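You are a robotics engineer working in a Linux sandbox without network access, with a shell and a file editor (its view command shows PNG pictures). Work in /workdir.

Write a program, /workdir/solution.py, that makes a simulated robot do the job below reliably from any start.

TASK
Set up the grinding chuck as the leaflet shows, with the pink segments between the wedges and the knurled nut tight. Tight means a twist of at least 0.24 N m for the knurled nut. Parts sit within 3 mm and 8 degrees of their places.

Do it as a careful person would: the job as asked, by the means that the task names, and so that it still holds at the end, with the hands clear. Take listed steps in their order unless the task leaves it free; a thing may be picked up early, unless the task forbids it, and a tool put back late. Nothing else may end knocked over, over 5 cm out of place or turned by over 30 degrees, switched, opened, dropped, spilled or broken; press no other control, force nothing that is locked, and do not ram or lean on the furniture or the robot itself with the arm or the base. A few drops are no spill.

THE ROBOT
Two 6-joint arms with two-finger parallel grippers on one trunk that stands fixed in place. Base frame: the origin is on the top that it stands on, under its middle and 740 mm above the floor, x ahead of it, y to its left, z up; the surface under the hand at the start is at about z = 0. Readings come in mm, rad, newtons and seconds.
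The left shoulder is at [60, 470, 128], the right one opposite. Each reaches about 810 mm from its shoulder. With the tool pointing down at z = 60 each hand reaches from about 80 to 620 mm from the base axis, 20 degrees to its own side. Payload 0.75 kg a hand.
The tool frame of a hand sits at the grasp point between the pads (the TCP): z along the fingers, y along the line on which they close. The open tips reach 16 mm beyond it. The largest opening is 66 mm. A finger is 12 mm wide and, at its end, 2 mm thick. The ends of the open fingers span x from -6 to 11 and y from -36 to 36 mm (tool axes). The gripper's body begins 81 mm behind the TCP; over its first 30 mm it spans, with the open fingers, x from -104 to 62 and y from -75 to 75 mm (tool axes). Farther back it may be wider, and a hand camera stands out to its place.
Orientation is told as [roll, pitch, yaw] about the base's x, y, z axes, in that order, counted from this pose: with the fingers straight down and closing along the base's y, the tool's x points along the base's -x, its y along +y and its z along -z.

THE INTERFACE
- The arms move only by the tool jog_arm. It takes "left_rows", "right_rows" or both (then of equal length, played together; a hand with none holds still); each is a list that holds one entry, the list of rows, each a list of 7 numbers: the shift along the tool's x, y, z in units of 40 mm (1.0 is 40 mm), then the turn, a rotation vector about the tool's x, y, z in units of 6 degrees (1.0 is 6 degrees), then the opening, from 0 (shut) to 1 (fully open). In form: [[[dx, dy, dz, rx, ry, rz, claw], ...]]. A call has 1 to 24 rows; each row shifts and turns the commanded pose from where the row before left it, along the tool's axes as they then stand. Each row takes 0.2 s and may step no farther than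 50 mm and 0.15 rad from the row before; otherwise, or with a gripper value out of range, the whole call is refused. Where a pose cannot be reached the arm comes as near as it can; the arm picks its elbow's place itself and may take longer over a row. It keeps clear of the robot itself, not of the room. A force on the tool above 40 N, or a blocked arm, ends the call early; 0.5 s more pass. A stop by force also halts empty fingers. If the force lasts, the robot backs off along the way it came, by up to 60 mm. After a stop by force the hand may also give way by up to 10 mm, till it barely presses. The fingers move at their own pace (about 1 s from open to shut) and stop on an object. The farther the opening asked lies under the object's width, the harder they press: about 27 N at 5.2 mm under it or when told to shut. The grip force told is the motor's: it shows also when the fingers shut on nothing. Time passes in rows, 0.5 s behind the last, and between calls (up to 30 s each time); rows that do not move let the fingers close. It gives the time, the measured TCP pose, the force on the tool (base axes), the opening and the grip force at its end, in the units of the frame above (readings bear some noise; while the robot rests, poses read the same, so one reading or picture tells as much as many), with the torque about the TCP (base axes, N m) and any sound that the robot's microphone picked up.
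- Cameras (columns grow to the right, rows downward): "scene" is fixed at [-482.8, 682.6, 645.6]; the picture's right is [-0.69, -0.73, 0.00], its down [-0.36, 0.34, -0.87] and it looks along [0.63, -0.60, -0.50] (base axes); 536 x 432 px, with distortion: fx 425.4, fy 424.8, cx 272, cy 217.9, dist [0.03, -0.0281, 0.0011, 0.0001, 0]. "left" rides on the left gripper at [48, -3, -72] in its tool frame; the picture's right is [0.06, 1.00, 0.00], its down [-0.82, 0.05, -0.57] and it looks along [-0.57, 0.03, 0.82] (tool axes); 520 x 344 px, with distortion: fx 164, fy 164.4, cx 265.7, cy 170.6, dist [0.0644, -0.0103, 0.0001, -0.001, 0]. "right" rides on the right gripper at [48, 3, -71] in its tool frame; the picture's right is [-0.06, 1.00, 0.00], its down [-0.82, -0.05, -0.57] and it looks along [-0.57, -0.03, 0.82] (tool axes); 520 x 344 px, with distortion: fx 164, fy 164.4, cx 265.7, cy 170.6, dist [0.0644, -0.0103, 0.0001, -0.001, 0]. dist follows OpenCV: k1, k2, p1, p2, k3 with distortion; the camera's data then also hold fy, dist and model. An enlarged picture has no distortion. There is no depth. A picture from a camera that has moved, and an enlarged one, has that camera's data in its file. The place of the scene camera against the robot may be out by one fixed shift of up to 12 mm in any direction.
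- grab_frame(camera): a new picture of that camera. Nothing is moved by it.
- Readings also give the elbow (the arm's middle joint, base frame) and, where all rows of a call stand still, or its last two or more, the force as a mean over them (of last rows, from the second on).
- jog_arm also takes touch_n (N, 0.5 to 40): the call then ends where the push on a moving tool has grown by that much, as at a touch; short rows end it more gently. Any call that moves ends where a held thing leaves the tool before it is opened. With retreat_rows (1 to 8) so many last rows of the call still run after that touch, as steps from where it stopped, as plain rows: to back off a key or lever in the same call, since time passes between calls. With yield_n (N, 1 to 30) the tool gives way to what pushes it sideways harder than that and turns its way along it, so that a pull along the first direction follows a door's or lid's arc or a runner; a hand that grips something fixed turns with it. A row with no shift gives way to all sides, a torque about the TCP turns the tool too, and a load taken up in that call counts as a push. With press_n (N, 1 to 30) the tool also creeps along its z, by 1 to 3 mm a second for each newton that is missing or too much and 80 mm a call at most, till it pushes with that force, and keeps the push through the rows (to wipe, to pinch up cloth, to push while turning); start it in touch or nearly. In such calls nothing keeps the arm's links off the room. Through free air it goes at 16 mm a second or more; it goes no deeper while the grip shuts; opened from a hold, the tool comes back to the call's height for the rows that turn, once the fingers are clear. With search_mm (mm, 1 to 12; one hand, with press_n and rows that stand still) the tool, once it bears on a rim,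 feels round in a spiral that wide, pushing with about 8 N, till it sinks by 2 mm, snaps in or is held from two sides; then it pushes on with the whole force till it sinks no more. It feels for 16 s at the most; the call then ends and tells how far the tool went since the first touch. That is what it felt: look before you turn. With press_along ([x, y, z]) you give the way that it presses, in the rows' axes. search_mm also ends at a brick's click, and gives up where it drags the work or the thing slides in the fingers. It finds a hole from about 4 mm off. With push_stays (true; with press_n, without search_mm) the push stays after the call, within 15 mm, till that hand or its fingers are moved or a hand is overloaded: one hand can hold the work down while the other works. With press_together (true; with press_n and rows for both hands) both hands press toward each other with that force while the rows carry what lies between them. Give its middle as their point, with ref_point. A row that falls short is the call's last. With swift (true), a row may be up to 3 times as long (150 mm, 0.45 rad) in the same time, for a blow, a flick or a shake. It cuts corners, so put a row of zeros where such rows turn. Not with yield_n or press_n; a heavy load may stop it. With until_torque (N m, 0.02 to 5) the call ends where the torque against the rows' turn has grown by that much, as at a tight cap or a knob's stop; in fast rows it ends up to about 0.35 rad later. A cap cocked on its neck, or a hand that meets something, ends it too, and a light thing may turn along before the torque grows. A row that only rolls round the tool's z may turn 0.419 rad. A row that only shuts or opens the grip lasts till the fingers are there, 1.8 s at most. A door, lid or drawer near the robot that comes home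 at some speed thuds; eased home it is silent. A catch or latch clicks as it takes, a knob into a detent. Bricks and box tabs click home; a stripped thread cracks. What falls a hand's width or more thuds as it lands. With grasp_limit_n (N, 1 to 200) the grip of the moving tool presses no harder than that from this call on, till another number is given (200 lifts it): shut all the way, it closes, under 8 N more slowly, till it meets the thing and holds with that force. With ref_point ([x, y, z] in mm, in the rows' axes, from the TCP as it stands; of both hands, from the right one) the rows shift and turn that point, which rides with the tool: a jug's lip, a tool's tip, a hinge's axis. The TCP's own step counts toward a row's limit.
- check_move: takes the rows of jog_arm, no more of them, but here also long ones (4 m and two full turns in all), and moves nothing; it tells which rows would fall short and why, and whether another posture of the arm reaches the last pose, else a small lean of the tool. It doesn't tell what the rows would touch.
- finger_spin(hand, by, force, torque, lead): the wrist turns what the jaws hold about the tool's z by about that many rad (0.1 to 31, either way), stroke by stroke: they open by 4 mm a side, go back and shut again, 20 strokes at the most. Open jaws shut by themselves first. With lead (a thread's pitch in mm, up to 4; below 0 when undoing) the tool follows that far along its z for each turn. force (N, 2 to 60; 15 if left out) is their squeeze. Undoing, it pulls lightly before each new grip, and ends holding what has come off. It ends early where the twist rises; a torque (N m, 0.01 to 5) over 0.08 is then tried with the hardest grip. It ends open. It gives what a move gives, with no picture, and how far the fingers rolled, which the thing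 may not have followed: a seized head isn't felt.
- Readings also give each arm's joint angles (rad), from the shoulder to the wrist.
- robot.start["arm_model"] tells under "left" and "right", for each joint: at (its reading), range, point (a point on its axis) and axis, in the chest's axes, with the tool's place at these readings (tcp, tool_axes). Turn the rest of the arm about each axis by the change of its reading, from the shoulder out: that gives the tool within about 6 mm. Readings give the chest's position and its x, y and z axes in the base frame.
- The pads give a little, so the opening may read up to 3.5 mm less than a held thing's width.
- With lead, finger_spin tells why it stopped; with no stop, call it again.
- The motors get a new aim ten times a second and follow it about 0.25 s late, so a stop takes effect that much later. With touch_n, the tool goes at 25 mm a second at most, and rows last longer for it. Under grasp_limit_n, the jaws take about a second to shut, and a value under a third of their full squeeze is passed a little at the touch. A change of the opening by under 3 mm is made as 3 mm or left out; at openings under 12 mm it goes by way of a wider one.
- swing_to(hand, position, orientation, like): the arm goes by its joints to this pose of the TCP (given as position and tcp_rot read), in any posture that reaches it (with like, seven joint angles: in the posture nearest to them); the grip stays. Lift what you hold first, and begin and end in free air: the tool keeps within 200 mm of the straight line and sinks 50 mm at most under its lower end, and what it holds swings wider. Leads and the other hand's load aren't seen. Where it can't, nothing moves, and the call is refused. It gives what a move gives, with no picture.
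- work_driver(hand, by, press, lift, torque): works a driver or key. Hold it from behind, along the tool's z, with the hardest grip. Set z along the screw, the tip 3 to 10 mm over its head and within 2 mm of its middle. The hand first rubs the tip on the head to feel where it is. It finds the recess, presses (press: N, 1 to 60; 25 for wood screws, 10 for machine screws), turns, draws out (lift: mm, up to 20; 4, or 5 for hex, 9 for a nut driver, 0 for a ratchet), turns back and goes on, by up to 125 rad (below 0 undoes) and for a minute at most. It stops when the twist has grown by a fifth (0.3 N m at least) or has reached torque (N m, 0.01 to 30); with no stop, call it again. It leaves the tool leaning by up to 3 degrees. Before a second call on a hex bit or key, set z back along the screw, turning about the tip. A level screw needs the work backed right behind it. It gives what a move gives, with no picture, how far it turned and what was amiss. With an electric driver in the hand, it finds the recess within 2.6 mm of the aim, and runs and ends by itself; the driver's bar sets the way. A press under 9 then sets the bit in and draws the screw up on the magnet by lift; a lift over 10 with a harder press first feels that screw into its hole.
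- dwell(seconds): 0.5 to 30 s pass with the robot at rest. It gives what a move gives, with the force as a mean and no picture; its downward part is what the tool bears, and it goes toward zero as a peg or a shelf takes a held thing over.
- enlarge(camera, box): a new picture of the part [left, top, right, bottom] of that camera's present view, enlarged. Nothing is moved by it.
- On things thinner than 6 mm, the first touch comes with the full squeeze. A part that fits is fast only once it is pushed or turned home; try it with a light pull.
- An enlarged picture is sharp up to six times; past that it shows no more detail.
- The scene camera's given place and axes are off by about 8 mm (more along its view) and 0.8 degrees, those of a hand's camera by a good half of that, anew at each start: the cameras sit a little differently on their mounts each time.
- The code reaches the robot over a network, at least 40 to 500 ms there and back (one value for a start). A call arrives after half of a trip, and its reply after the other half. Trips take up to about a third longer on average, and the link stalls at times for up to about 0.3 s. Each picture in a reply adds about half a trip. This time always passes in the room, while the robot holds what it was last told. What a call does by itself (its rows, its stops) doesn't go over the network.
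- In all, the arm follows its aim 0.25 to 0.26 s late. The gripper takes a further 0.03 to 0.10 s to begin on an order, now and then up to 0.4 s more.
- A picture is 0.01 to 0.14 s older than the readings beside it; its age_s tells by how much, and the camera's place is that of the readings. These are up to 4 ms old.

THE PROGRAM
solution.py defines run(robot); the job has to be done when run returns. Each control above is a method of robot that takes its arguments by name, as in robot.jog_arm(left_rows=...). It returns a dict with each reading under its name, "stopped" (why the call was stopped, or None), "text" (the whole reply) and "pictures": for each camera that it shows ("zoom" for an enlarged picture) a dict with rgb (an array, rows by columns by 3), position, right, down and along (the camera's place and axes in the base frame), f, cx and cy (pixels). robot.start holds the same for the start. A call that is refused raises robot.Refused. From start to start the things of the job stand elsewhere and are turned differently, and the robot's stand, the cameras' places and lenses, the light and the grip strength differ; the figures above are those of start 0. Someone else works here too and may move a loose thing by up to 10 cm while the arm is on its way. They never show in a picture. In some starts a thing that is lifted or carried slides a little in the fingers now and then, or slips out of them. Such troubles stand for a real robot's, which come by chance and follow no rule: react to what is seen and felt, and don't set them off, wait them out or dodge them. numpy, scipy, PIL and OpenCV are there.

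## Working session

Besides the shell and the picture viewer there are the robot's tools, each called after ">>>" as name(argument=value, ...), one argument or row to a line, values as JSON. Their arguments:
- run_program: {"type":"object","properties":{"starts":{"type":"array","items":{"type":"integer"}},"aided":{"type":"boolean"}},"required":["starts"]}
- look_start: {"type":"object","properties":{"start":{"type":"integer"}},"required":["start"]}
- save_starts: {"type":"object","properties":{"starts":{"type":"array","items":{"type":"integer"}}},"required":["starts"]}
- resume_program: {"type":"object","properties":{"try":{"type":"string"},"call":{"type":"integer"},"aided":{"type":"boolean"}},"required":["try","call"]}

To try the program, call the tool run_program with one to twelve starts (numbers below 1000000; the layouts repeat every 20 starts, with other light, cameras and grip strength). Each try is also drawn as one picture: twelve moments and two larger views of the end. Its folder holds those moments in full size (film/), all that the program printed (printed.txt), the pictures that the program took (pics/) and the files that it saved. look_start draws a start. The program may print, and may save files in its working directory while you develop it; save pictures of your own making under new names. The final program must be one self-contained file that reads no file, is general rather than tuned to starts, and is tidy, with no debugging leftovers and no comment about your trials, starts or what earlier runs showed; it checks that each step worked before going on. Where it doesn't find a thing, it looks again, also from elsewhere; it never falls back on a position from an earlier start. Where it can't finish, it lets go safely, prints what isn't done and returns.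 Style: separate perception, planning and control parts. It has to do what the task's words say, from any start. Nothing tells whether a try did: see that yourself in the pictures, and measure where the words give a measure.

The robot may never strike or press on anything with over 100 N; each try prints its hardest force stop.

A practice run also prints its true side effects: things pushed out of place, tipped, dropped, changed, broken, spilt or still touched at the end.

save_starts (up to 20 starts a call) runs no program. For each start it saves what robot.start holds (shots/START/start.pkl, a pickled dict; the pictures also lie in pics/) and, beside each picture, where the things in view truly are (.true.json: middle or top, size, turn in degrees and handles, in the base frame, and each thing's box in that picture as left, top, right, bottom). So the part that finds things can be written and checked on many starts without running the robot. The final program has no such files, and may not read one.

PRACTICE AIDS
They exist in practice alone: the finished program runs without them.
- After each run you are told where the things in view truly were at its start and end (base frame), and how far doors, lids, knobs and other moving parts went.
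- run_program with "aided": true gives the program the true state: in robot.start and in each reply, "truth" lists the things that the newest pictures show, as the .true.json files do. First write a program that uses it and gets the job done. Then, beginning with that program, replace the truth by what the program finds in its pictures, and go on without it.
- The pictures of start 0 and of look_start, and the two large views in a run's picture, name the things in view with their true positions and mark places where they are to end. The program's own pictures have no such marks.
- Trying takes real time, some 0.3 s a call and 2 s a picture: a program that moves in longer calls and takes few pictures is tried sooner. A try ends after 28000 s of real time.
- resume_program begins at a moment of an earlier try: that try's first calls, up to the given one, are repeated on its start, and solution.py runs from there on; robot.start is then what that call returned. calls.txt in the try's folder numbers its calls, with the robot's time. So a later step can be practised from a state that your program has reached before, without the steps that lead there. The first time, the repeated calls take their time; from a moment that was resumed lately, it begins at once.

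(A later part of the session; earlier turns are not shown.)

```bash
cd /workdir; cat src/f_plan.py
```

```text
# ------------------------------------------------------------------------------------ planning

ROOMY = 10.0


class Obstacle:
    """The convex hull of some points, grown by a margin."""

    def __init__(self, corners, margin=0.0):
        corners = corners.reshape(-1, 3)
        planes = np.unique(ConvexHull(corners).equations.round(3), axis=0)
        self.normals, self.offsets = planes[:, :3].T, planes[:, 3] - margin
        self.low, self.high = corners.min(0) - margin - 2 * ROOMY, corners.max(0) + margin + 2 * ROOMY


def room(obstacles, balls):
    """The least distance from obstacles to balls (x, y, z, radius), up to ROOMY."""
    least, low, high = ROOMY, balls[:, :3].min(0), balls[:, :3].max(0)
    for o in obstacles:
        if (low < o.high).all() and (high > o.low).all():
            near = balls[((balls[:, :3] > o.low) & (balls[:, :3] < o.high)).all(1)]
            least = ((near[:, :3] @ o.normals + o.offsets).max(1) - near[:, 3]).min(initial=least)
    return least


def box_balls(box, step, radius):
    sides = [np.linspace(a, b, int((b - a) / step) + 2) for a, b in zip(box[::2], box[1::2])]
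    points = np.stack(np.meshgrid(*sides), -1).reshape(-1, 3)
    points = points[((points == box[::2]) | (points == box[1::2])).any(1)]
    return np.c_[points, np.full(len(points), radius)]


def finger_balls():
    rings = [(-1.65 - 0.354 * h, 8.45 + 0.196 * h, 0, 1.6 + 0.46 * h, TIP - h, 0.1 * h) for h in range(0, 60, 4)]
    rings += [(-22, 28, 0, 32, z, 5) for z in range(-45, -85, -8)]
    return np.vstack([box_balls(np.array([*ring[:5], ring[4]]), 8, ring[5]) for ring in rings])


FINGER = np.unique(finger_balls(), axis=0)
PALM = np.vstack([box_balls(np.array(box), 12, 5) for box in (
    (-28, 28, -75, 75, -102, -80), (-104, -28, -25, 25, -142, -100), (28, 62, -10, 12, -90, -66), (-30, 30, -30, 30, -230, -100))])
ROBOT = [Obstacle(loft, 4) for loft in ROBOT_LOFTS]


def hand_balls(gap):
    finger = FINGER + [0, gap / 2, 0, 0]
    return np.vstack([PALM, finger, finger * [1, -1, 1, 1]])


def moved(T, balls):
    return np.c_[apply(T, balls[:, :3]), balls[:, 3]]


class Part:
    """A part that lies somewhere; seat is the number of its place on the chuck once it is there."""

    def __init__(self, kind, T, seat=None):
        self.kind, self.pose, self.seat = kind, T, seat
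        self.triangles, self.middle = apply(T, kind.solid.triangles), apply(T, kind.middle)
        self.obstacle = Obstacle(apply(T, kind.solid.corners))

    def matches(self, T):
        """Whether the part at another pose would take nearly the same room."""
        corners = apply(T, self.kind.solid.corners)
        return (corners @ self.obstacle.normals + self.obstacle.offsets).max() < 4

    def views(self):
        """Its pose, and that of the same part upside down if it is alike at both ends."""
        return [self.pose] + [self.pose @ self.kind.flip] * (self.kind is not STAR)


class World:
    """What is known to be on the table. setbacks are the (arm, hand pose, extra cost) of moves that failed."""

    def __init__(self):
        self.chuck, self.leaflet = None, None
        self.parts, self.furniture, self.chuck_body, self.setbacks = [], [], [], []

    def furnish(self, chuck, leaflet):
        """Put chuck and leaflet in their places; what is on the chuck goes along."""
        self.parts = self.loose() + [Part(p.kind, chuck @ p.kind.seats[p.seat], p.seat) for p in self.seated()]
        self.chuck, self.leaflet = chuck, leaflet
        self.chuck_body = [Obstacle(apply(chuck, column(78, 23)))]
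        self.furniture = [Obstacle(apply(chuck, column(5, 68))), Obstacle(apply(leaflet, LEAFLET.corners), 8)]

    def loose(self, kind=None):
        return [p for p in self.parts if p.seat is None and kind in (None, p.kind)]

    def seated(self, kind=None):
        return [p for p in self.parts if p.seat is not None and kind in (None, p.kind)]

    def forget(self, part):
        self.parts = [p for p in self.parts if p is not part]

    def free_seats(self, kind):
        return sorted(set(range(len(kind.seats))) - {p.seat for p in self.seated(kind)})

    def missing(self):
        return [kind for kind in KINDS if len(self.loose(kind)) < len(self.free_seats(kind))]

    def faces_near(self, T, skip=None):
        """The triangles of the parts that may hide what is at a pose."""
        return np.vstack([NO_TRIANGLES] + [p.triangles for p in self.parts if p is not skip and apart(p.pose, T) < 110])

    def known_faces(self):
        return np.vstack([ROBOT_FACES, apply(self.leaflet, LEAFLET.triangles), apply(self.chuck, CHUCK.triangles),
                          *(p.triangles for p in self.parts)])

    def assembly(self):
        """The chuck with what is on it, in its own frame."""
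        return Group([(CHUCK, pose())] + [(p.kind.solid, inv(self.chuck) @ p.pose) for p in self.seated()])

    def room(self, arm, joints, balls, skip=None, firmness=1):
        """The room round a hand; that to the table and the chuck, whose places are sure, counts firmness times."""
        true, read = moved(arm.calibration.hand(joints), balls), moved(arm.chain.forward(joints), balls)
        firm = min((true[:, 2] - true[:, 3]).min(), room(self.chuck_body + [p.obstacle for p in self.seated() if p is not skip], true))
        return min(firmness * firm, room(ROBOT, read) + 4,
                   room(ROBOT + self.furniture + [p.obstacle for p in self.loose() if p is not skip], true))

    def setback(self, arm, hand):
        return sum(cost for other, T, cost in self.setbacks
                   if other is arm and np.linalg.norm((T - hand)[:3, 3]) < 4 and angle_between(T, hand) < 5)


class Grasp:
    """A hand pose in a part's frame: the pads touch at contact and close along the y axis of frame, tilted about it."""

    def __init__(self, contact, frame, tilt, width, cost=0.0, pad=3.4):
        self.contact, self.width, self.cost = np.array(contact), width, cost
        self.hand = pose(contact) @ frame @ pitched(tilt) @ pose([-pad, 0, 5 - TIP])


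TILTS = (0, *(sign * tilt for tilt in (12, 24, 35, 45, 55, 67, 78, 90, 102, 114) for sign in (1, -1)))


def block_grasps(height, aside, edge, width):
    """By the inner and outer face, in their middle or aside; else by the two outer edges; else by the tapered sides."""
    ways = ((-0.25, 0, 90, 20.5, 0), (-0.3, aside, 90, 20.3, 10), (-0.3, -aside, 90, 20.3, 10),
            (edge, 0, 0, width, 14), (-3, 0, 0, width - 3, 25))
    return [Grasp([x, y, height], hand_down([0, 0, 0], yaw + flip), tilt, across, cost)
            for x, y, yaw, across, cost in ways for flip in (0, 180) for tilt in TILTS]


def end_grasps(height):
    """By top and bottom, for a block that lies."""
    return [Grasp(UP * height / 2, pitched(90) @ yawed(yaw), tilt, height, 15) for yaw in (90, -90) for tilt in range(0, 360, 15)]


def ring_grasps(height, width, tilts, pad=3.4):
    return [Grasp(UP * height, hand_down([0, 0, 0], yaw), tilt, width, pad=pad) for yaw in range(0, 360, 30) for tilt in tilts]


GRASPS = {WEDGE: block_grasps(17, 6, 8.4, 30) + end_grasps(22), SEGMENT: block_grasps(44, 9, 7, 41),
          STAR: ring_grasps(11.5, 30, TILTS[:5]), WASHER: ring_grasps(7.2, 24, TILTS[:11]), NUT: ring_grasps(8.5, 32, TILTS[:11], pad=0)}
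PICK_PLAY, RELEASE_PLAY = 14, 10


def straight_up(arm, joints, height):
    """Joint waypoints from a posture towards that with the hand this much higher, as far as the arm can go."""
    hand, path = arm.calibration.hand(joints), [joints]
    for rise in np.linspace(0, height, int(abs(height) / 25) + 2)[1:]:
        joints = arm.calibration.joints(raised(hand, rise), joints)
        if not arm.chain.allows(joints):
            break
        path.append(joints)
    return path


def lean_cost(hand):
    return 0.075 * lean_of(hand) + 0.002 * lean_of(hand) ** 2


def awkwardness(world, arm, hand, gap, skip):
    """The cost of coming straight down to a hand pose; infinite where there is no room for it."""
    joints = arm.calibration.joints(hand) if lean_of(hand) < 68 and arm.sign * hand[1, 3] > -140 else None
    if not arm.chain.allows(joints, 0.2):
        return np.inf
    balls = hand_balls(gap)
    least = world.room(arm, joints, balls, skip, 10)
    path = straight_up(arm, joints, 70) if least > 0 else []
    if len(path) < 4:
        return np.inf
    least = min(least, *(world.room(arm, q, balls, skip, 10) for q in path[1:]))
    strain = lean_cost(hand) + 0.5 * joints[5] ** 2 + 0.2 * max(0, -arm.sign * hand[1, 3] - 60)
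    return np.inf if least < 0 else 0.3 * (9 - min(9, least)) ** 2 + strain + world.setback(arm, hand)


class Transfer:
    """One arm's job of taking a part, seen as lying at start, to a goal pose; seat is None for a goal on the table."""

    def __init__(self, cost, arm, part, start, grasp, seat, goal):
        self.cost, self.arm, self.part, self.start = cost, arm, part, start
        self.grasp, self.seat, self.goal = grasp, seat, goal


def cheapest_transfer(world, arms, parts, goals, most_lean=68):
    """The best way to take any of the parts, all of one kind, to any of the (cost, seat, pose) goals; None if there is none.

    The goals differ only in place and yaw.
    """
    best, some_goal = Transfer(np.inf, *[None] * 6), goals[0][2]
    grasps = [(g.cost + lean_cost(some_goal @ g.hand), g) for g in GRASPS[parts[0].kind] if lean_of(some_goal @ g.hand) < most_lean]
    for (bound, grasp), arm in itertools.product(sorted(grasps, key=lambda entry: entry[0]), arms):
        options = [(awkwardness(world, arm, T @ grasp.hand, grasp.width + PICK_PLAY, p) + (arm.sign * T[1, 3] < 0) * 20, p, T)
                   for p in parts for T in p.views() if bound + lean_cost(T @ grasp.hand) < best.cost]
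        cost, part, start = min(options, key=lambda option: option[0], default=(np.inf, None, None))
        for total, seat, goal in goals:
            if total + cost + bound < best.cost:
                total += cost + grasp.cost + awkwardness(world, arm, goal @ grasp.hand, grasp.width + RELEASE_PLAY, part)
                if total < best.cost:
                    best = Transfer(total, arm, part, start, grasp, seat, goal)
    return best if best.arm else None


def seat_goals(world, kind):
    """The free seats; the cramped ones beside the robot's post are to be filled first, while there is a choice of parts."""
    turns = range(0, 360, {0: 90, 60: 60, 360: 360}[kind.repeat])
    seats = [(seat, world.chuck @ kind.seats[seat]) for seat in world.free_seats(kind)]
    seats.sort(key=lambda entry: apart(entry[1], pose()))
    return [(2 * rank, seat, T @ yawed(a)) for rank, (seat, T) in enumerate(seats) for a in turns]


def free_spot(world, near, skip):
    """The roomiest place on the table on the same side of the chuck as a pose."""
    side = 1 if near[1, 3] > world.chuck[1, 3] else -1
    others = [(p.pose, p.kind.radius) for p in world.loose() if p is not skip] + [(world.chuck, 78)]
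    spots = [pose([x, side * y, 0]) for x in range(100, 221, 20) for y in range(120, 301, 20)]
    return max(spots, key=lambda T: min(110, *(apart(T, other) - radius for other, radius in others)) - 0.02 * apart(T, near))


def to_seat(world, arms, parts, most_lean):
    return cheapest_transfer(world, arms, parts, seat_goals(world, parts[0].kind), 1 if parts[0].kind is NUT else most_lean)


def to_table(world, arms, part, rest, sequel):
    """The best way to put a part at a free spot, resting like rest, counting the transfer that sequel plans from there."""
    spot = free_spot(world, part.pose, part)
    there = [Part(part.kind, spot @ yawed(yaw) @ rest) for yaw in range(0, 360 if part.kind.repeat == 360 else 1, 45)]
    goals = [(onward.cost, None, onward.part.pose) for onward in map(sequel, there) if onward]
    return cheapest_transfer(world, arms, [part], goals) if goals else None


def stand_up(world, arms, part):
    return to_table(world, arms, part, pose(), lambda there: to_seat(world, arms, [there], 15))


def lay_out(world, arms, part):
    """Move a part that cannot be stood up from where it lies to where it can."""
    rests = sorted(part.kind.lying, key=lambda rest: -max(rest[2, :3] @ T[2, :3] for T in part.views()))
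    return next(filter(None, (to_table(world, arms, part, rest, lambda there: stand_up(world, arms, there)) for rest in rests)), None)


def set_down_pose(world, arm, kind, grasp, near):
    """A pose on the table, upright if possible, in which a part that is held with this grasp can be left."""
    spot = free_spot(world, near, None)
    rests = [pose()] + [rest @ flip for rest in kind.lying for flip in (pose(), kind.flip)]
    return min((spot @ yawed(yaw) @ rest for rest in rests for yaw in range(0, 360, 45)),
               key=lambda T: awkwardness(world, arm, T @ grasp.hand, grasp.width + RELEASE_PLAY, None) - 30 * T[2, 2])


def plan_transfer(world, arms, kind):
    """Take a part straight to a seat if that can be done well; else first into the open; else clear a neighbour away."""
    parts = [p for p in world.loose(kind) if apart(pose(p.middle), world.chuck) < 85] or world.loose(kind)
    direct = to_seat(world, arms, parts, 40)
    if direct and direct.cost < 30:
        return direct
    staged = next(filter(None, (stand_up(world, arms, part) for part in parts)), None)
    if direct or staged:
        return direct if direct and (not staged or direct.cost < staged.cost + 5) else staged
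    neighbours = [p for p in world.loose() if p not in parts and any(apart(p.pose, q.pose) < 75 + p.kind.radius for q in parts)]
    for part in parts + sorted(neighbours, key=lambda p: min(apart(p.pose, q.pose) for q in parts)):
        transfer = part in neighbours and stand_up(world, arms, part) or lay_out(world, arms, part)
        if transfer:
            return transfer
    raise Trouble(f"there is no room to grasp the {kind.name}")


def plan_route(world, arm, goal, load=None):
    """Joint waypoints to a hand pose: straight up, across and straight down, no higher than needed."""
    end = arm.calibration.joints(goal)
    if not arm.chain.allows(end):
        raise Blocked(f"the {arm.side} arm cannot reach its target")
    bare = hand_balls(arm.gap)
    balls = bare if load is None else np.vstack([bare, np.c_[load, np.full(len(load), 2)]])

    def least_room(path):
        return min(world.room(arm, q, balls) for a, b in zip(path, path[1:])
                   for q in np.linspace(a, b, int(np.abs((b - a) * [500, 500, 400, 250, 250, 110]).sum() / 20) + 2))

    best, at_ends = (-np.inf, None), min(world.room(arm, q, bare) for q in (arm.joints, end))
    for rise, by_hub in itertools.product((0, 20, 45, 75, 120, -50, -100), (False, True)):
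        height = max(max(arm.hand[2, 3], goal[2, 3]) + rise, min(arm.hand[2, 3], goal[2, 3]))
        up, down = (straight_up(arm, q, max(0, height - T[2, 3])) for q, T in ((arm.joints, arm.hand), (end, goal)))
        hub = arm.calibration.joints(hand_down([170, arm.sign * 190, min(height, 260)], 0))
        via = [np.r_[hub[:5], leg[-1][5]] for leg in (up, down)] * by_hub
        legs = [world.room(arm, q, bare) + 5 for q in up[1:] + down[1:]]
        least = min([least_room([up[-1], *via, down[-1]]), *legs])
        if least > best[0] + 1:
            best = (least, up[1:] + via + down[::-1])
        if best[0] > 8:
            break
    if best[0] < min(0, at_ends) - 3:
        raise Blocked(f"there is no free way for the {arm.side} arm")
    return best[1]
```

```bash
cd /workdir; cat src/c_fit.py src/d_find.py
```

```text
# ------------------------------------------------------------------- perception: model fitting

class Picture:
    """One enlarged, and so undistorted, picture."""

    def __init__(self, data):
        self.rgb = data["rgb"]
        self.f = np.array([data["f"], data.get("fy", data["f"])], float)
        self.centre = np.array([data["cx"], data["cy"]]) - 0.5
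        self.size = np.array(self.rgb.shape[1::-1])
        r, g, b = np.moveaxis(np.log(self.rgb.astype(np.float32) + 20), 2, 0)
        self.tones = np.dstack([(r + g + b) / 3, 1.2 * (r - b), 0.7 * (r + b - 2 * g)])

    def project(self, points):
        return points[..., :2] / np.maximum(points[..., 2:], 1.0) * self.f + self.centre

    def holds(self, pixels, border):
        return ((pixels > border) & (pixels < self.size - 1 - border)).all(-1)

    def sample(self, pixels, image=None):
        pixels = pixels.astype(np.float32)
        return cv2.remap(self.tones if image is None else image, pixels[..., 0], pixels[..., 1], cv2.INTER_LINEAR,
                         borderMode=cv2.BORDER_REPLICATE)

    def silhouette(self, triangles):
        """Mask of what these triangles, given in the camera's frame, cover."""
        mask = np.zeros(self.size[::-1], np.uint8)
        for corners in self.project(triangles[(triangles[..., 2] > 5).all(1)]):
            cv2.fillConvexPoly(mask, np.round(corners * 8).astype(np.int32), 1, shift=3)
        return mask

    def edges_across(self, pixels, along, reach, blur):
        """Offsets and strengths of the five best edges found square to each piece of line."""
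        across = np.c_[-along[:, 1], along[:, 0]]
        half = int(np.ceil(reach + 2 * blur + 1))
        steps = np.arange(-half, half + 1.0)
        grid = pixels[:, None] + steps[:, None] * across[:, None]
        profile = sum(self.sample(grid + k * max(1, 0.8 * blur) * along[:, None]) for k in range(-2, 3)) / 5
        slope = np.linalg.norm(gaussian_filter1d(profile, blur, axis=1, order=1, mode="nearest"), axis=2)
        slope *= 2.5 * np.sqrt(blur * blur + 0.6) * self.holds(grid, 1)
        a, b, c = slope[:, :-2], slope[:, 1:-1], slope[:, 2:]
        peaks = np.where((b > a) & (b >= c) & (a > 0) & (c > 0) & (np.abs(steps[1:-1]) <= reach), b, 0)
        best = np.argsort(-peaks, 1)[:, :5]
        a, b, c, peaks = (np.take_along_axis(x, best, 1) for x in (a, b, c, peaks))
        return across, steps[1:-1][best] + (peaks > 0) * 0.5 * (a - c) / np.minimum(a - 2 * b + c, -1e-9), peaks


class Shot:
    """The pictures that a hand's camera took from one place, sharpest first."""

    def __init__(self, pictures, joints, gap, calibration):
        self.pictures = sorted(pictures, key=lambda p: -p.f[0])
        self.joints, self.gap, self.calibration = joints, gap, calibration
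        self.fingers = finger_triangles(gap)
        self.update()

    def update(self):
        self.hand = self.calibration.hand(self.joints)
        self.camera = self.hand @ self.calibration.mount

    def on_plane(self, picture, pixel, height):
        """The point of the level plane at this height that a pixel shows."""
        ray = self.camera[:3, :3] @ np.r_[(pixel - picture.centre) / picture.f, 1]
        return self.camera[:3, 3] + ray * (height - self.camera[2, 3]) / min(ray[2], -0.05)

    def sees(self, points):
        """Which of these points of the room lie in a picture and not behind the fingers."""
        local = apply(inv(self.camera), points)
        inside = np.any([p.holds(p.project(local), 3) for p in self.pictures], 0) & (local[:, 2] > 10)
        inside[inside] = ~hidden(local[inside], apply(inv(self.calibration.mount), self.fingers))
        return inside


def hidden(points, triangles, slack=2.0):
    """Which points lie behind a triangle; all in the camera's frame."""
    if not len(triangles) or not len(points):
        return np.zeros(len(points), bool)
    a, b, c = triangles.swapaxes(0, 1)
    dual = np.stack([np.cross(b, c), np.cross(c, a), np.cross(a, b)])
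    volume = (dual[0] * a).sum(1)
    front = volume < -1e-6
    dual = (dual[:, front] / volume[front, None]).astype(np.float32)
    nearer = (points * (1 - slack / np.linalg.norm(points, axis=1))[:, None]).astype(np.float32)
    u, v, w = (nearer @ d.T for d in dual)
    return ((u >= 0) & (v >= 0) & (w >= 0) & (u + v + w > 1)).any(1)


def visible_points(shot, shape, T, blockers):
    to_camera = inv(shot.camera)
    chosen = shape.facing((inv(T) @ shot.camera)[:3, 3])
    if not len(shape.triangles):
        return chosen
    chosen = chosen[shot.sees(apply(T, shape.points[chosen]))]
    triangles = apply(to_camera, np.vstack([apply(T, shape.triangles), blockers]))
    return chosen[~hidden(apply(to_camera @ T, shape.points[chosen]), triangles)]


class Match:
    """The edges in one picture that may belong to some points of a shape; scale is their doubt in rad."""

    def __init__(self, shot, picture, shape, chosen, T, scale):
        self.picture, self.to_camera, self.points = picture, inv(shot.camera), shape.points[chosen]
        local = apply(self.to_camera @ T, self.points)
        pixels = picture.project(local)
        along = picture.project(apply(self.to_camera @ T, self.points + 0.1 * shape.tangent[chosen])) - pixels
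        self.sigma = max(0.7, scale * picture.f[0])
        self.across, offsets, strength = picture.edges_across(
            pixels, unit(along), max(3, 3.5 * scale * picture.f[0]), max(0.8, 0.35 * scale * picture.f[0]))
        self.places = (pixels * self.across).sum(1)[:, None] + offsets
        self.trust = strength ** 2 / (strength ** 2 + 0.06 ** 2) * np.sqrt(strength / (strength + 0.1))
        foreshortening = np.linalg.norm(along, axis=1) * local[:, 2] / (0.1 * picture.f[0])
        self.weight = shape.weight[chosen] * np.minimum(1, 1.3 * foreshortening)

    def equations(self, T):
        """Normal equations for a small move of the shape in its own frame, and how well it agrees now."""
        T = self.to_camera @ T
        local = apply(T, self.points)
        misses = self.places - (self.picture.project(local) * self.across).sum(1)[:, None]
        belief = self.trust * np.exp(-0.5 * (misses / self.sigma) ** 2)
        total = belief.sum(1)
        miss = (belief * misses).sum(1) / (total + 1e-12)
        slope = self.across * self.picture.f / local[:, 2:]
        shift = np.c_[slope, -(slope * local[:, :2]).sum(1) / local[:, 2]] @ T[:3, :3]
        J = np.c_[shift, np.cross(self.points, shift)]
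        weighted = J * (total / (total + 0.15) * self.weight / (2 * self.sigma) ** 2)[:, None]
        return weighted.T @ J, weighted.T @ miss, belief.max(1) @ self.weight


class Fit:
    """A shape's pose, the share of its edges that were found, their number, and the pose's information."""

    def __init__(self, T, score=0.0, support=0.0, information=None):
        self.pose, self.score, self.support, self.information = T, score, support, information


def doubt(x, y, z, roll, pitch, yaw):
    """Information matrix for standard deviations in mm and degrees along a shape's own axes."""
    return np.diag(1 / np.r_[x, y, z, np.radians([roll, pitch, yaw])] ** 2)


def table_doubt(T, sideways, height, lean, yaw):
    """The same for standard deviations along and about the room's axes, of a shape at T."""
    axes = np.kron(np.eye(2), T[:3, :3])
    return axes.T @ doubt(sideways, sideways, height, lean, lean, yaw) @ axes


def fit(shots, shape, T, prior, scales, blockers=NO_TRIANGLES, anchor=None):
    """Pull a shape onto the edges in the shots, coarse to fine (scales in mrad), tied to anchor by prior."""
    anchor = T if anchor is None else anchor
    result = Fit(T)
    for scale in scales:
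        matches = []
        for shot in shots:
            chosen = visible_points(shot, shape, T, blockers)
            for picture in shot.pictures:
                inside = picture.holds(picture.project(apply(inv(shot.camera) @ T, shape.points[chosen])), 4)
                if inside.any():
                    matches.append(Match(shot, picture, shape, chosen[inside], T, scale / 1000))
                chosen = chosen[~inside]
        if not matches:
            return Fit(T)
        for _ in range(5):
            H, b, agreement = (sum(terms) for terms in zip(*(m.equations(T) for m in matches)))
            T = T @ twist(1.3 * np.linalg.solve(H + prior, b + prior @ untwist(inv(T) @ anchor)))
        support = sum(m.weight.sum() for m in matches)
        result = Fit(T, agreement / support, support, H)
    return result


def best_fit(shots, shape, guesses, prior, coarse, fine, blockers=NO_TRIANGLES, anchor=None, keep=2):
    """Fit all guesses coarsely, the most promising ones finely, and give the best."""
    rough = [(fit(shots, shape, T, prior, coarse, blockers, anchor), T if anchor is None else anchor) for T in guesses]
    rough.sort(key=lambda pair: -pair[0].score)
    return max((fit(shots, shape, f.pose, prior, fine, blockers, a) for f, a in rough[:keep]), key=lambda f: f.score)


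# ---------------------------------------------------------------------- perception: finding things

def fit_fingers(shot):
    """Where the fingertips are seen to be; the camera may sit a centimetre off its stated place."""
    guesses = [shot.camera @ pose([x, 0, z]) @ inv(shot.calibration.mount) for x in (0, -3, 3) for z in (0, -8, 8)]
    return best_fit([shot], finger_outline(shot.gap), guesses, doubt(6, 6, 6, 0.7, 0.7, 0.9), (30, 15, 8), (5, 3, 2, 1),
                    anchor=shot.hand)


def wood_colour(shots):
    """The commonest chroma in these shots."""
    chroma = np.vstack([p.tones[::6, ::6, 1:].reshape(-1, 2) for shot in shots for p in shot.pictures])
    warm = chroma[chroma[:, 0] > np.percentile(chroma[:, 0], 35)]
    return np.median(warm, 0)


def colour_shares(picture, wood):
    """For each colour, how much each pixel has of it, from 0 to 1."""
    chroma = cv2.GaussianBlur(picture.tones[..., 1:], (0, 0), 1.0)
    near = np.linalg.norm(chroma - wood, axis=2) < 0.12
    chroma = chroma - (np.median(chroma[near], 0) if near.mean() > 0.05 else wood)
    cost = np.array([((chroma - np.float32(offset)) ** 2).sum(2) for offset in COLOURS.values()]) / 0.03
    belief = np.exp(cost.min(0) - cost)
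    return dict(zip(COLOURS, belief / belief.sum(0)))


class TopView:
    """Some measure of the pictures, laid out on a level plane and seen from above."""

    ORIGIN, STEP, SIZE = np.array([-100, -500]), 3, (230, 334)

    def __init__(self, shots, height, measure):
        cells = np.stack(np.meshgrid(*(np.arange(n) * self.STEP + o for n, o in zip(self.SIZE, self.ORIGIN)), [height]), -1)[:, :, 0]
        total, count = np.zeros(self.SIZE[::-1]), np.zeros(self.SIZE[::-1])
        for shot in shots:
            local = apply(inv(shot.camera), cells)
            for picture in shot.pictures:
                pixels = picture.project(local)
                inside = picture.holds(pixels, 0) & (local[..., 2] > 10)
                total += inside * picture.sample(pixels, measure(shot, picture).astype(np.float32))
                count += inside
        self.values, self.known = total / np.maximum(count, 1), (count > 0) * 1.0
        self.y, self.x = np.mgrid[-85:86, -85:86] * self.STEP

    def contrast(self, inside, outside, enough):
        """For each place, the mean under one mask of (x, y) less that under another, discounted where less than enough of them is seen."""
        shares, means = [], []
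        for mask in (inside, outside):
            share, total = (cv2.filter2D(image, -1, mask / mask.sum(), borderType=cv2.BORDER_CONSTANT)
                            for image in (self.known, self.values))
            shares.append(share)
            means.append(total / (share + 1e-3))
        return (means[0] - means[1]) * np.minimum(1, np.minimum(*shares) / enough)

    def peak(self, merit):
        return np.r_[self.ORIGIN + self.STEP * np.array(np.unravel_index(merit.argmax(), merit.shape)[::-1]), 0]

    def strike_out(self, merit, centre, radius):
        cv2.circle(merit, [int(v) for v in (centre[:2] - self.ORIGIN) / self.STEP], int(radius / self.STEP), -1, -1)


def fit_chuck_roughly(shot, guess):
    """The chuck's place, but not its turn, from a shot that is not yet calibrated."""
    loose = doubt(15, 15, 10, 2, 2, 1)
    found = fit([shot], CHUCK, guess, loose, (20, 12, 6, 3, 2))
    if found.score < 0.62:
        shifted = [guess @ pose(s) for s in ((0, 0, 0), (15, 0, 0), (-15, 0, 0), (0, 15, 0), (0, -15, 0))]
        found = max(found, best_fit([shot], CHUCK, shifted, loose, (40, 25), (15, 8, 4, 2)), key=lambda f: f.score)
    return found


def turn_to_pins(shots, chuck):
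    """The chuck's pose turned so that its pins are where the shots show them."""
    guesses = [chuck @ yawed(a) for a in range(-30, 30, 3)]
    return best_fit(shots, PINS, guesses, doubt(0.1, 0.1, 0.1, 0.02, 0.02, 2), (5,), (4, 2)).pose


def find_chuck(shots):
    """Try the places that look most like a dark disc, apart from the robot; None if none is the chuck."""
    view = TopView(shots, 23, lambda _, p: p.tones[..., 0] < np.percentile(p.tones[..., 0], 70) - 0.4)
    distance = np.hypot(view.x, view.y)
    merit = view.contrast(distance < 72, (distance > 86) & (distance < 101), 0.4)
    for centre, radius in [((0, 0), 110)] + [(foot, 170) for foot in FEET]:
        view.strike_out(merit, np.array(centre), radius)
    for _ in range(4):
        guess = pose(view.peak(merit))
        view.strike_out(merit, guess[:3, 3], 45)
        shot = max(shots, key=lambda s: s.sees(apply(guess, CHUCK.points[::10])).sum())
        found = fit_chuck_roughly(shot, guess)
        if found.support > 150 and found.score > 0.42:
            return pose([*found.pose[:2, 3], 0])
    return None


def find_leaflet(shots, woods):
    """The leaflet's pose, from where its long front edge and its corners cover the wood; None if it isn't seen."""
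    view = TopView(shots, 0, lambda shot, p: np.clip(3.5 * (0.9 - colour_shares(p, woods[shot.calibration])["wood"]), 0, 1))
    best = (0.4, None)
    for yaw in range(-30, 31, 2):
        x, y = np.tensordot(yawed(-yaw)[:2, :2], [view.x, view.y], 1)
        beyond = abs(y) - LEAFLET_HALF
        inner = (x > 0) & (x < 15) & (beyond < 0)
        front = view.contrast(inner, (x < 0) & (x > -15) & (beyond < 0), 0.9)
        ends = view.contrast(inner & (beyond > -25), (abs(x) < 15) & (beyond > 0) & (beyond < 25), 0.9)
        merit = (2 * front + ends) / 3
        for foot in FEET:
            view.strike_out(merit, np.array(foot), 220)
        if merit.max() > best[0]:
            best = (merit.max(), yawed(yaw, view.peak(merit)))
    return best[1] if best[1] is None else fit(shots, LEAFLET, best[1], doubt(3, 3, 0.3, 0.1, 0.1, 1), (8, 4, 3)).pose


def in_plain_view(shot, solid, T, blockers):
    """Whether a shot would show a solid at this pose whole, near enough and from above."""
    ray = T[:3, 3] - shot.camera[:3, 3]
    corners = apply(T, solid.corners)
    shown = shot.sees(corners) & ~hidden(apply(inv(shot.camera), corners), apply(inv(shot.camera), blockers))
    return shown.mean() > 0.85 and np.linalg.norm(ray[:2]) < -ray[2]


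def outline_guesses(shot, picture, share, kind, seed, rests):
    """Poses in which a part would cover the patch of its colour round a seed pixel, best first, with their merit."""
    to_camera, guesses = inv(shot.camera), []
    for rest in rests:
        height = apply(rest, kind.middle)[2]
        T = pose(shot.on_plane(picture, seed, height) - UP * height) @ rest
        corners = picture.project(apply(to_camera @ T, kind.solid.corners)) - seed
        half = int(min(np.abs(corners).max(), 200)) + 7
        shape = np.zeros((2 * half + 1,) * 2, np.uint8)
        if kind is STAR:
            for triangle in picture.project(apply(to_camera @ T, kind.solid.triangles)) - seed:
                cv2.fillConvexPoly(shape, np.round(triangle + half).astype(np.int32), 1)
        else:
            cv2.fillConvexPoly(shape, cv2.convexHull(np.round(corners + half).astype(np.int32)), 1)
        band = np.ones((9, 9), np.uint8)
        rim, outside = shape - cv2.erode(shape, band), cv2.dilate(shape, band) - shape
        kernel = 0.5 * shape / shape.sum() + 0.5 * rim / rim.sum() - 0.7 * outside / outside.sum()
        reach = int(0.6 * half)
        patch = cv2.getRectSubPix(share, (2 * (half + reach) + 1,) * 2, seed.tolist())
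        _, merit, _, place = cv2.minMaxLoc(cv2.matchTemplate(patch, kernel.astype(np.float32), cv2.TM_CCORR))
        guesses.append((merit, pose(shot.on_plane(picture, seed + place - reach, height) - UP * height) @ rest))
    return sorted(guesses, key=lambda guess: -guess[0])


def fit_loose_part(shot, kind, guesses, blockers):
    fits = [fit([shot], kind.solid, T, table_doubt(T, 5, 2, 0.5, 8), (12, 7, 4), blockers) for T in guesses]
    fits = sorted(fits, key=lambda f: -f.score)[:2]
    return max((fit([shot], kind.solid, f.pose, table_doubt(f.pose, 2, 1, 0.5, 3), (2.5, 1.5), blockers) for f in fits),
               key=lambda f: f.score)


def find_parts(shot, wood, blockers):
    """The loose parts that a shot shows whole, apart from what the blockers' triangles cover: (kind, fit) pairs."""
    to_camera, found = inv(shot.camera), []
    for picture in shot.pictures:
        pixels_per_mm = picture.f[0] / shot.camera[2, 3]
        covered = picture.silhouette(apply(to_camera, np.vstack([blockers, apply(shot.hand, shot.fingers)])))
        shares = {colour: (share * (1 - covered)).astype(np.float32) for colour, share in colour_shares(picture, wood).items()}
        narrow = depth_in(patch_of(shares["grey"])) < 32 * pixels_per_mm
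        # Pink turns white where it is overexposed, so it is searched together with grey.
        for colours in (("grey", "pink"), ("red",), ("brass",)):
            share = sum(shares[colour] for colour in colours)
            patch = patch_of(share) & ((depth_in(narrow) > 34 * pixels_per_mm) | (shares["grey"] < 0.5))
            while True:
                _, depth, _, seed = cv2.minMaxLoc(depth_in(np.pad(patch, 1))[1:-1, 1:-1])
                if depth < 4.5 * pixels_per_mm:
                    break
                cv2.circle(patch, seed, int(1.5 * depth) + 1, 0, -1)
                near = {colour: cv2.getRectSubPix(shares[colour], (int(3 * depth),) * 2, seed).mean() for colour in colours}
                kinds = [kind for kind in KINDS if near.get(kind.colour, 0) > 0.1
                         and shot.on_plane(picture, seed, 0.6 * kind.height)[0] > TABLE_EDGE]
                kind, result = identify(shot, picture, share, kinds, np.array(seed, float), blockers)
                if kind:
                    patch &= 1 - cv2.dilate(picture.silhouette(apply(to_camera @ result.pose, kind.solid.triangles)), np.ones((7, 7)))
                    if shot.sees(apply(result.pose, kind.solid.corners)).mean() > 0.75:
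                        found.append((kind, result))
    return found


def patch_of(share):
    return cv2.morphologyEx((share > 0.5).astype(np.uint8), cv2.MORPH_CLOSE, np.ones((5, 5)))


def depth_in(mask):
    return cv2.distanceTransform(mask.astype(np.uint8), cv2.DIST_L2, 3)


def identify(shot, picture, share, kinds, seed, blockers):
    """Which of these kinds the patch round a seed pixel is, standing or else fallen, and its fit."""
    best = (0.68, None, None)
    for fallen in (False, True):
        for kind in kinds:
            guesses = outline_guesses(shot, picture, share, kind, seed, kind.fallen if fallen else kind.standing)
            if guesses and guesses[0][0] > 0.32:
                merit = guesses[0][0]
                result = fit_loose_part(shot, kind, [T for m, T in guesses[:5] if m > merit - 0.12], blockers)
                best = max(best, (result.score + 0.5 * merit - 0.06 * fallen, kind, result), key=lambda entry: entry[0])
        if best[0] > 0.88:
            break
    return best[1:]
```

```bash
cd /workdir; cat src/e_kin.py; cat dev/tr.py dev/lg.py dev/rec.py dev/x4.py dev/ed.py dev/rp.py
```

```text
# ---------------------------------------------------------------- kinematics and calibration

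JOINTS = [0, 1, 3, 4, 5, 6]


class Chain:
    """An arm's kinematics as its motors read them."""

    def __init__(self, start, side):
        model, chest = start["arm_model"][side], np.round(start["chest position"])
        self.rest, self.limits = np.array(model["at"])[JOINTS], np.array(model["range"])[JOINTS]
        self.pivots, self.axes = np.array(model["point"])[JOINTS] + chest, unit(np.array(model["axis"])[JOINTS])
        self.mirror = np.sign(self.axes[0, 2])
        self.tool = pose(model["tcp"] + chest, squared(np.array(model["tool_axes"]).T))

    def links(self, joints):
        R, p, pivots, axes = np.eye(3), np.zeros(3), [], []
        for pivot, axis, angle in zip(self.pivots, self.axes, joints - self.rest):
            pivots.append(R @ pivot + p)
            axes.append(R @ axis)
            R = R @ turn(axis * angle)
            p = pivots[-1] - R @ pivot
        return pose(p, R) @ self.tool, np.array(pivots), np.array(axes)

    def forward(self, joints):
        return self.links(joints)[0]

    def jacobian(self, joints):
        T, pivots, axes = self.links(joints)
        return T, np.vstack([np.cross(axes, T[:3, 3] - pivots).T, axes.T])

    def inverse(self, target, joints):
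        """Joint angles for a tool pose, found from a posture near it; None if there are none."""
        for _ in range(40):
            T, J = self.jacobian(joints)
            error = untwist(inv(T) @ target).reshape(2, 3) @ T[:3, :3].T
            step = np.linalg.lstsq(J, error.ravel(), rcond=None)[0]
            joints = joints + step * min(1, 0.4 / max(np.abs(step).max(), 1e-9))
            if np.abs(step).max() < 1e-5:
                return joints
        return None

    def allows(self, joints, margin=0.08):
        return joints is not None and (joints > self.limits[:, 0] + margin).all() and (joints < self.limits[:, 1] - margin).all()

    def posture(self, target):
        """Elbow-up joint angles for a tool pose, with the wrist roll inside its range."""
        wrist = apply(target, np.array([0, 0, -200.0])) - self.pivots[1]
        upper, fore = (complex(np.hypot(*d[:2]) * np.sign(d[0]), d[2]) for d in np.diff(self.pivots[[1, 2, 4]], axis=0))
        span = complex(np.hypot(*wrist[:2]), wrist[2])
        rise = np.arccos(np.clip((abs(upper) ** 2 + abs(span) ** 2 - abs(fore) ** 2) / (2 * abs(upper * span)), -1, 1))
        elbow = abs(upper) * np.exp(1j * (np.angle(span) + rise))
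        lean, bend = self.rest[1:3] + np.angle([upper / elbow, fore / upper * elbow / (span - elbow)])
        guess = np.array([self.mirror * np.arctan2(wrist[1], wrist[0]), lean, bend, 0, np.pi - lean - bend, 0])
        offset = inv(self.forward(guess)) @ target
        guess[5] = self.mirror * np.arctan2(offset[1, 0], offset[0, 0])
        joints = self.inverse(target, guess)
        if joints is not None:
            joints[5] = (joints[5] + np.pi) % (2 * np.pi) - np.pi
        return joints


class Calibration:
    """Where an arm's hand and camera truly are: a shifted base, joint offsets and a shifted camera."""

    SIGMA = np.r_[[2.0] * 3, 0.015, 0.01, 0.008, 0.045, 0.03, 0.045, [6.0] * 3, [0.012] * 3]

    def __init__(self, chain, nominal_mount):
        self.chain, self.nominal_mount, self.values = chain, nominal_mount, np.zeros(15)
        self.chuck_sights, self.finger_sights = [], []

    @property
    def mount(self):
        return self.nominal_mount @ twist(self.values[9:])

    def hand(self, joints):
        return pose(self.values[:3]) @ self.chain.forward(joints + self.values[3:9])

    def joints(self, hand, near=None):
        target = pose(-self.values[:3]) @ hand
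        joints = self.chain.posture(target) if near is None else self.chain.inverse(target, near + self.values[3:9])
        return None if joints is None else joints - self.values[3:9]

    @staticmethod
    def sight(shot, found, floor):
        """A fit as the camera saw it, with a matrix that turns a pose error into standard deviations."""
        covariance = np.linalg.inv(found.information + doubt(*[50] * 6)) + np.linalg.inv(floor)
        return shot.joints, inv(shot.camera) @ found.pose, np.linalg.cholesky(np.linalg.inv(covariance)).T

    def misses(self, chuck):
        mount = self.mount
        return ([scale @ untwist(inv(self.hand(joints) @ mount @ seen) @ chuck) for joints, seen, scale in self.chuck_sights]
                + [scale @ untwist(inv(mount @ seen)) for _, seen, scale in self.finger_sights])


def adjust(calibrations, chuck):
    """Make the arms' calibrations and the chuck's place on the table agree with all sights; gives that place."""
    def residuals(x):
        rows = []
        for calibration, values in zip(calibrations, x[3:].reshape(len(calibrations), -1)):
            calibration.values = values
            rows += calibration.misses(yawed(x[2], [x[0], x[1], 0]))
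        return np.array(rows)

    x = np.concatenate([chuck[:2, 3], [yaw_of(chuck)], *(c.values for c in calibrations)])
    sigma = np.concatenate([[100, 100, 30], *[Calibration.SIGMA] * len(calibrations)])
    for _ in range(4):
        now = residuals(x)
        J = np.array([residuals(x + step) - now for step in np.diag(1e-5 * sigma)]) / 1e-5
        weights = np.ones((len(now), 1))
        for _ in range(8):
            A = (J * weights).reshape(len(x), -1)
            step = np.linalg.solve(A @ J.reshape(len(x), -1).T + np.eye(len(x)), -A @ now.ravel() - np.r_[0, 0, 0, (x / sigma)[3:]])
            weights = 1 / (1 + ((now + np.tensordot(step, J, 1)) ** 2).sum(1, keepdims=True) / 25)
        x = x + step * sigma
        if np.abs(step).max() < 0.1:
            break
    residuals(x)
    return yawed(x[2], [x[0], x[1], 0])
"""Trace harness: runs sol.run with its methods wrapped."""
import sol, rec, time, traceback, os, shutil
from sol import *
np.set_printoptions(precision=1,suppress=True,linewidth=220)
D=lambda T:untwist(T)*[1,1,1,57.3,57.3,57.3]
def instrument(r,path='trace.txt',dump=True):
    log=open(path,'w'); last={}
    num=lambda:(len(r.log)-1 if isinstance(r,rec.Recorder) else r.i)+getattr(r,'__dict__').get('offset',0)
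    P=lambda *a:print(num(),*a,file=log,flush=True)
    def wrap(cls,name,after=None,before=None):
        old=getattr(cls,name)
        def f(self,*a,**k):
            if before: before(self,*a)
            try: out=old(self,*a,**k)
            except Trouble as e:
                if not getattr(e,'told',0): e.told=1; P('TROUBLE in',name,':',e,'score',round(last['f'].score,2) if 'f' in last else '')
                raise
            if after: after(self,out,*a)
            return out
        setattr(cls,name,f)
    oldfit=sol.fit
    def fit(*a,**k): last['f']=oldfit(*a,**k); return last['f']
    sol.fit=fit
    for n in('best_fit','fit_loose_part'):
        def mk(old):
            def g(*a,**k): last['f']=old(*a,**k); return last['f']
            return g
        setattr(sol,n,mk(getattr(sol,n)))
    S=lambda:round(last['f'].score,2)
    inv_=lambda w:' '.join(f'{p.kind.name.split()[1][:3]}({p.middle[0]:.0f},{p.middle[1]:.0f})' for p in w.loose())
    def begin(h):
        P('==',h.kind.name,h.arm.side,'seat',h.seat,'tilt',round(lean_of(h.start@h.grasp.hand)),round(lean_of(h.goal@h.grasp.hand)),'width',h.grasp.width,'from',h.part.middle,'up',round(h.start[2,2],2),'t',round(r.now))
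        if dump: rec.dump(h,f'state_{num()}.pkl')
    wrap(Handler,'carry_out',before=begin)
    wrap(Handler,'see_part',lambda h,o,s,T:P(' part',S(),D(inv(T)@o)))
    wrap(Handler,'see_held',lambda h,o,s:P(' held',S(),D(h.grasp.hand@h.held),h.arm.gap))
    wrap(Lookout,'see_chuck',lambda l,o,s,T:last.update(c=(S(),D(inv(l.world.chuck)@o))))
    wrap(Handler,'aim',lambda h,o:P(' aim',D(inv(o@h.held)@h.arm.hand@h.held),'chuck',*last.get('c',())))
    wrap(Handler,'lower',lambda h,o,T,x:P(' lower',round(h.arm.miss(T,h.held[:3,3])[1],1),r.reply[h.arm.side+'_contact_force']))
    wrap(Handler,'see_released',lambda h,o,T:P(' released',S(),None if o is None else D(inv(T)@o)))
    wrap(Handler,'regrip',lambda h,o:P(' regrip',S(),round(o,2)))
    wrap(Handler,'tighten',lambda h,o:P(' tighten',round(o,3)))
    wrap(Handler,'recover',before=lambda h:P(' recover',h.arm.gap,h.held is not None))
    for n in('pick','insert','check_seat','start_thread','stand_on_table','let_go','screw_down','carry'): wrap(Handler,n)
    wrap(Arm,'settle',lambda a,o,T,*x:o or P(' unsettled',np.array(a.miss(T))))
    wrap(Arm,'jog',lambda a,o,rows:o and P(' STOP',o[:75],r.reply[a.side+'_contact_force'],a.hand[:3,3]))
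    wrap(Lookout,'prepare',lambda l,o:P('chuck',D(l.world.chuck),'leaflet',D(l.world.leaflet),len(l.world.parts),inv_(l.world)))
    first=[]
    def bef(l,s):
        last['inv']=inv_(l.world); last['L']=l; first.append(s)
        if len(first)==8 and dump:
            parts=l.world.parts; l.world.parts=[]; rec.dump((l,first),'survey.pkl'); l.world.parts=parts
        del first[9:]
    def aft(l,o,s):
        a,b=set(last['inv'].split()),set(inv_(l.world).split())
        if a!=b: P(' take_in','-',*(a-b),'+',*(b-a))
    wrap(Lookout,'take_in',aft,bef)
    wrap(Lookout,'search',before=lambda l,n:l.world.missing() and P(' search',[k.name for k in l.world.missing()]))
    wrap(Lookout,'travel')
    return P,last
def run(robot,job=None):
    r=rec.Recorder(robot); P,last=instrument(r); shutil.copy(sol.__file__,'sol_used.txt'); t=time.process_time()
    try: (job or sol.run)(r)
    except Exception: print(traceback.format_exc()[-1500:]); P(traceback.format_exc())
    finally: P('end t',round(r.now),'cpu',round(time.process_time()-t)); r.save(); 'L' in last and rec.dump(last['L'],'state_end.pkl')
import sys,pickle,numpy as np
np.set_printoptions(precision=1,suppress=True,linewidth=220)
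d,a,b=sys.argv[1],int(sys.argv[2]),int(sys.argv[3])
log,_=pickle.load(open(f'/workdir/runs/{d}/log.pkl','rb'))
for i in range(a,min(b+1,len(log))):
    n,k,r=log[i]
    if isinstance(r,str): print(i,n,'REFUSED',r); continue
    side='left' if 'left_rows' in k or k.get('camera')=='left' or k.get('hand')=='left' else 'right'
    if n=='enlarge': print(i,n,side,k['box']); continue
    rows=np.array(k.get(side+'_rows',[[[0]*7]]))[0]
    p=np.array(r[side+'_position'])
    T=[t for t in r.get('truth') or [] if 'chuck' not in t['name'] and 'leaf' not in t['name']]
    t=min(T,key=lambda t:np.linalg.norm(np.array(t['centre'])-p)) if T else None; ch=[t for t in r.get('truth') or [] if 'chuck' in t['name']]
    print(i,n[:3],side[0],len(rows),rows[:,:3].sum(0)*40,'rz',round(rows[:,5].sum()*.1047,2),'q',r[side+'_joint angles'][6],'M',r[side+'_moment'][2],ch and ch[0]['centre'][:2],'t',r['time_s'],p,'F',r[side+'_contact_force'],'gap',r[side+'_finger_gap'],r[side+'_grasp_force'],t and (t['name'].split()[-1],t['centre'],t['yaw']),(r['stopped'] or '')[:70],r.get('sound') or '', r['text'].split('\n')[0][:200] if len(sys.argv)>4 else '')
"""Recording proxy and replay for development."""
import pickle, cv2, numpy as np, time
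def pack(r):
    r=dict(r)
    if r.get('pictures'): r['pictures']={k:dict(p,rgb=cv2.imencode('.webp',p['rgb'],[cv2.IMWRITE_WEBP_QUALITY,101])[1] if LOSSLESS=='webp' else cv2.imencode('.png',p['rgb'],[cv2.IMWRITE_PNG_COMPRESSION,1])[1]) for k,p in r['pictures'].items()}
    return r
LOSSLESS='png'
def unpack(r):
    r=dict(r)
    if r.get('pictures'): r['pictures']={k:dict(p,rgb=cv2.imdecode(p['rgb'],cv2.IMREAD_COLOR)) for k,p in r['pictures'].items()}
    return r
class Recorder:
    def __init__(s,robot):
        s._r=robot; s.start=robot.start; s.Refused=robot.Refused; s.log=[('start',{},pack(robot.start))]; s.notes=[]; s.truth=robot.start.get('truth'); s.now=0
    def note(s,kind,**d): s.notes.append(dict(d,kind=kind,call=len(s.log)-1))
    def __getattr__(s,name):
        f=getattr(s._r,name)
        def call(**k):
            try: r=f(**k)
            except s.Refused as e: s.log.append((name,k,str(e))); raise
            s.log.append((name,k,pack(r))); s.truth=r.get('truth',s.truth); s.now=r.get('time_s',s.now); s.reply=r; return r
        return call
    def save(s): pickle.dump((s.log,s.notes),open('log.pkl','wb'))
class Diverged(BaseException): pass
class Replay:
    class Refused(Exception): pass
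    def __init__(s,path,strict=True):
        s.log,s.old=pickle.load(open(path,'rb')); s.start=unpack(s.log[0][2]); s.i=0; s.notes=[]; s.strict=strict; s.now=0; s.truth=None
    def note(s,kind,**d): s.notes.append(dict(d,kind=kind,call=s.i))
    def __getattr__(s,name):
        def call(**k):
            s.i+=1
            if s.i>=len(s.log) or s.log[s.i][0]!=name: raise Diverged(f'call {s.i}: {name}')
            r=s.log[s.i][2]
            if isinstance(r,str): raise s.Refused(r)
            s.now=r.get('time_s',s.now); s.reply=r; s.truth=r.get('truth',s.truth)
            return unpack(r)
        return call
def _shared():
    import sol
    d={f'k{i}':k for i,k in enumerate(sol.KINDS)}
    for i,k in enumerate(sol.KINDS):
        d[f's{i}']=k.solid
    return d
def dump(obj,path):
    S={id(v):k for k,v in _shared().items()}
    class P(pickle.Pickler):
        def persistent_id(s,o): return 'robot' if isinstance(o,(Recorder,Replay)) else S.get(id(o))
    with open(path,'wb') as f: P(f).dump(obj)
def undump(path,robot):
    S=dict(_shared(),robot=robot)
    class U(pickle.Unpickler):
        def persistent_load(s,k): return S[k]
    return U(open(path,'rb')).load()
def slim():
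    import sol
    sol.Picture.__getstate__=lambda s:dict(rgb=cv2.imencode('.png',s.rgb)[1],f=s.f[0],fy=s.f[1],cx=s.centre[0]+.5,cy=s.centre[1]+.5)
    sol.Picture.__setstate__=lambda s,d:s.__init__(dict(d,rgb=cv2.imdecode(d['rgb'],1))) if 'cx' in d else s.__dict__.update(d)
slim()
from sol import *
import sol, rec
np.set_printoptions(precision=2,suppress=True,linewidth=200)
def run(r):
    h=rec.undump('/workdir/dev/nut56.pkl',r); a=h.arm; w=h.world; D=lambda T:untwist(T)*[1,1,1,57.3,57.3,57.3]
    def roll(to,step=0.35,**o):
        ang=to-a.command[5]; n=int(abs(ang)/step)+1
        rep=a.read(r.jog_arm(right_rows=[[[0,0,0,0,0,np.degrees(ang/n)/6,a.claw]]*n],**o)); a.command=a.command.copy(); a.command[5]=to
        print(' roll',round(to,2),round(a.joints[5],3),rep['stopped'],rep['right_moment'],rep['right_contact_force'],a.gap,(inv(w.chuck)@a.hand)[:3,3],[t['centre'] for t in rep.get('truth') or [] if 'nut' in t['name']],rep.get('sound',''))
        return rep
    def look():
        T=w.chuck@pose([0,0,64]); s=a.shoot(h.close_box(T)); f=fit([s],NUT.solid,T,doubt(2,2,5,3,3,1),(25,12,6,3,2)); print('  nut',round(f.score,2),D(inv(w.chuck)@f.pose),[t['centre'] for t in r.truth if 'nut' in t['name']])
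    P=print; import builtins; builtins.print=lambda *x,**k:None
    roll(2.9)
    for i in range(8):
        a.grip(42,1); roll(-2.9); a.grip(0,1); rep=roll(2.9,until_torque=0.15)
        if rep['stopped']: break
    Y=lambda rep:[t['yaw'] for t in rep['truth'] if 'nut' in t['name']][0]
    P('stop',a.joints[5],Y(rep)); a.command=a.joints.copy(); a.grip(42,1); roll(-1.0); a.grip(0,1); roll(-2.8,.1)
    for k in range(36):
        rep=a.read(r.jog_arm(right_rows=[[[0,0,0,0,0,np.degrees(.08)/6,0]]])); a.command[5]+=.08
        P(round(a.command[5]-a.joints[5],3),rep['right_moment'][2],Y(rep),round(a.gap,1),end='; ')
    for tq,step in((.3,.05),(.35,.05),(.4,.05),(.4,.15),(.5,.2)):
        a.grip(42,1); roll(-2.0); a.grip(0,1); q=a.joints[5]
        rep=a.read(r.jog_arm(right_rows=[[[0,0,0,0,0,np.degrees(step)/6,0]]*20],until_torque=tq)); a.command[5]=a.joints[5]
        P('\n',tq,step,round(a.joints[5]-q,2),rep['stopped'] and 'STOP',rep['right_moment'],rep['right_contact_force'],Y(rep),end='')
    a.grip(42,1); roll(-1.0)
    rep=a.read(r.finger_spin(hand='right',by=2.0,force=60,torque=0.4,lead=1.5)); P('\n',rep['text'].split('chest axes')[1][50:],rep['right_moment'],Y(rep),a.joints[5],rep['right_grasp_force'])
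    a.command=a.joints.copy(); a.grip(45,1); a.line(raised(a.hand,60))
def sub(f,a,b,n=1):
    f='/workdir/src/'+f; s=open(f).read(); assert s.count(a)>=1,(f,a); assert n!=1 or s.count(a)==1,(f,a,s.count(a)); open(f,'w').write(s.replace(a,b))
def cut(f,a,b,new):
    f='/workdir/src/'+f; s=open(f).read(); i=s.index(a); j=s.index(b,i) if b else len(s); open(f,'w').write(s[:i]+new+s[j:])
"""Replay a run with the current sol; returns the lookout at the end of the log or at a call."""
import rec, sol, sys
def replay(d,upto=None):
    r=rec.Replay(f'/workdir/runs/{d}/log.pkl'); box={}
    if upto: r.log=r.log[:upto+1]
    old=sol.Lookout.__init__
    def init(s,*a): old(s,*a); box['L']=s
    sol.Lookout.__init__=init
    try: sol.run(r)
    except (rec.Diverged,Exception) as e: print('ended',repr(e),r.i)
    sol.Lookout.__init__=old
    return box['L'],r
if __name__=='__main__':
    L,r=replay(sys.argv[1],int(sys.argv[2]) if len(sys.argv)>2 else None); rec.dump(L,f'/workdir/runs/{sys.argv[1]}/state_end.pkl')
```

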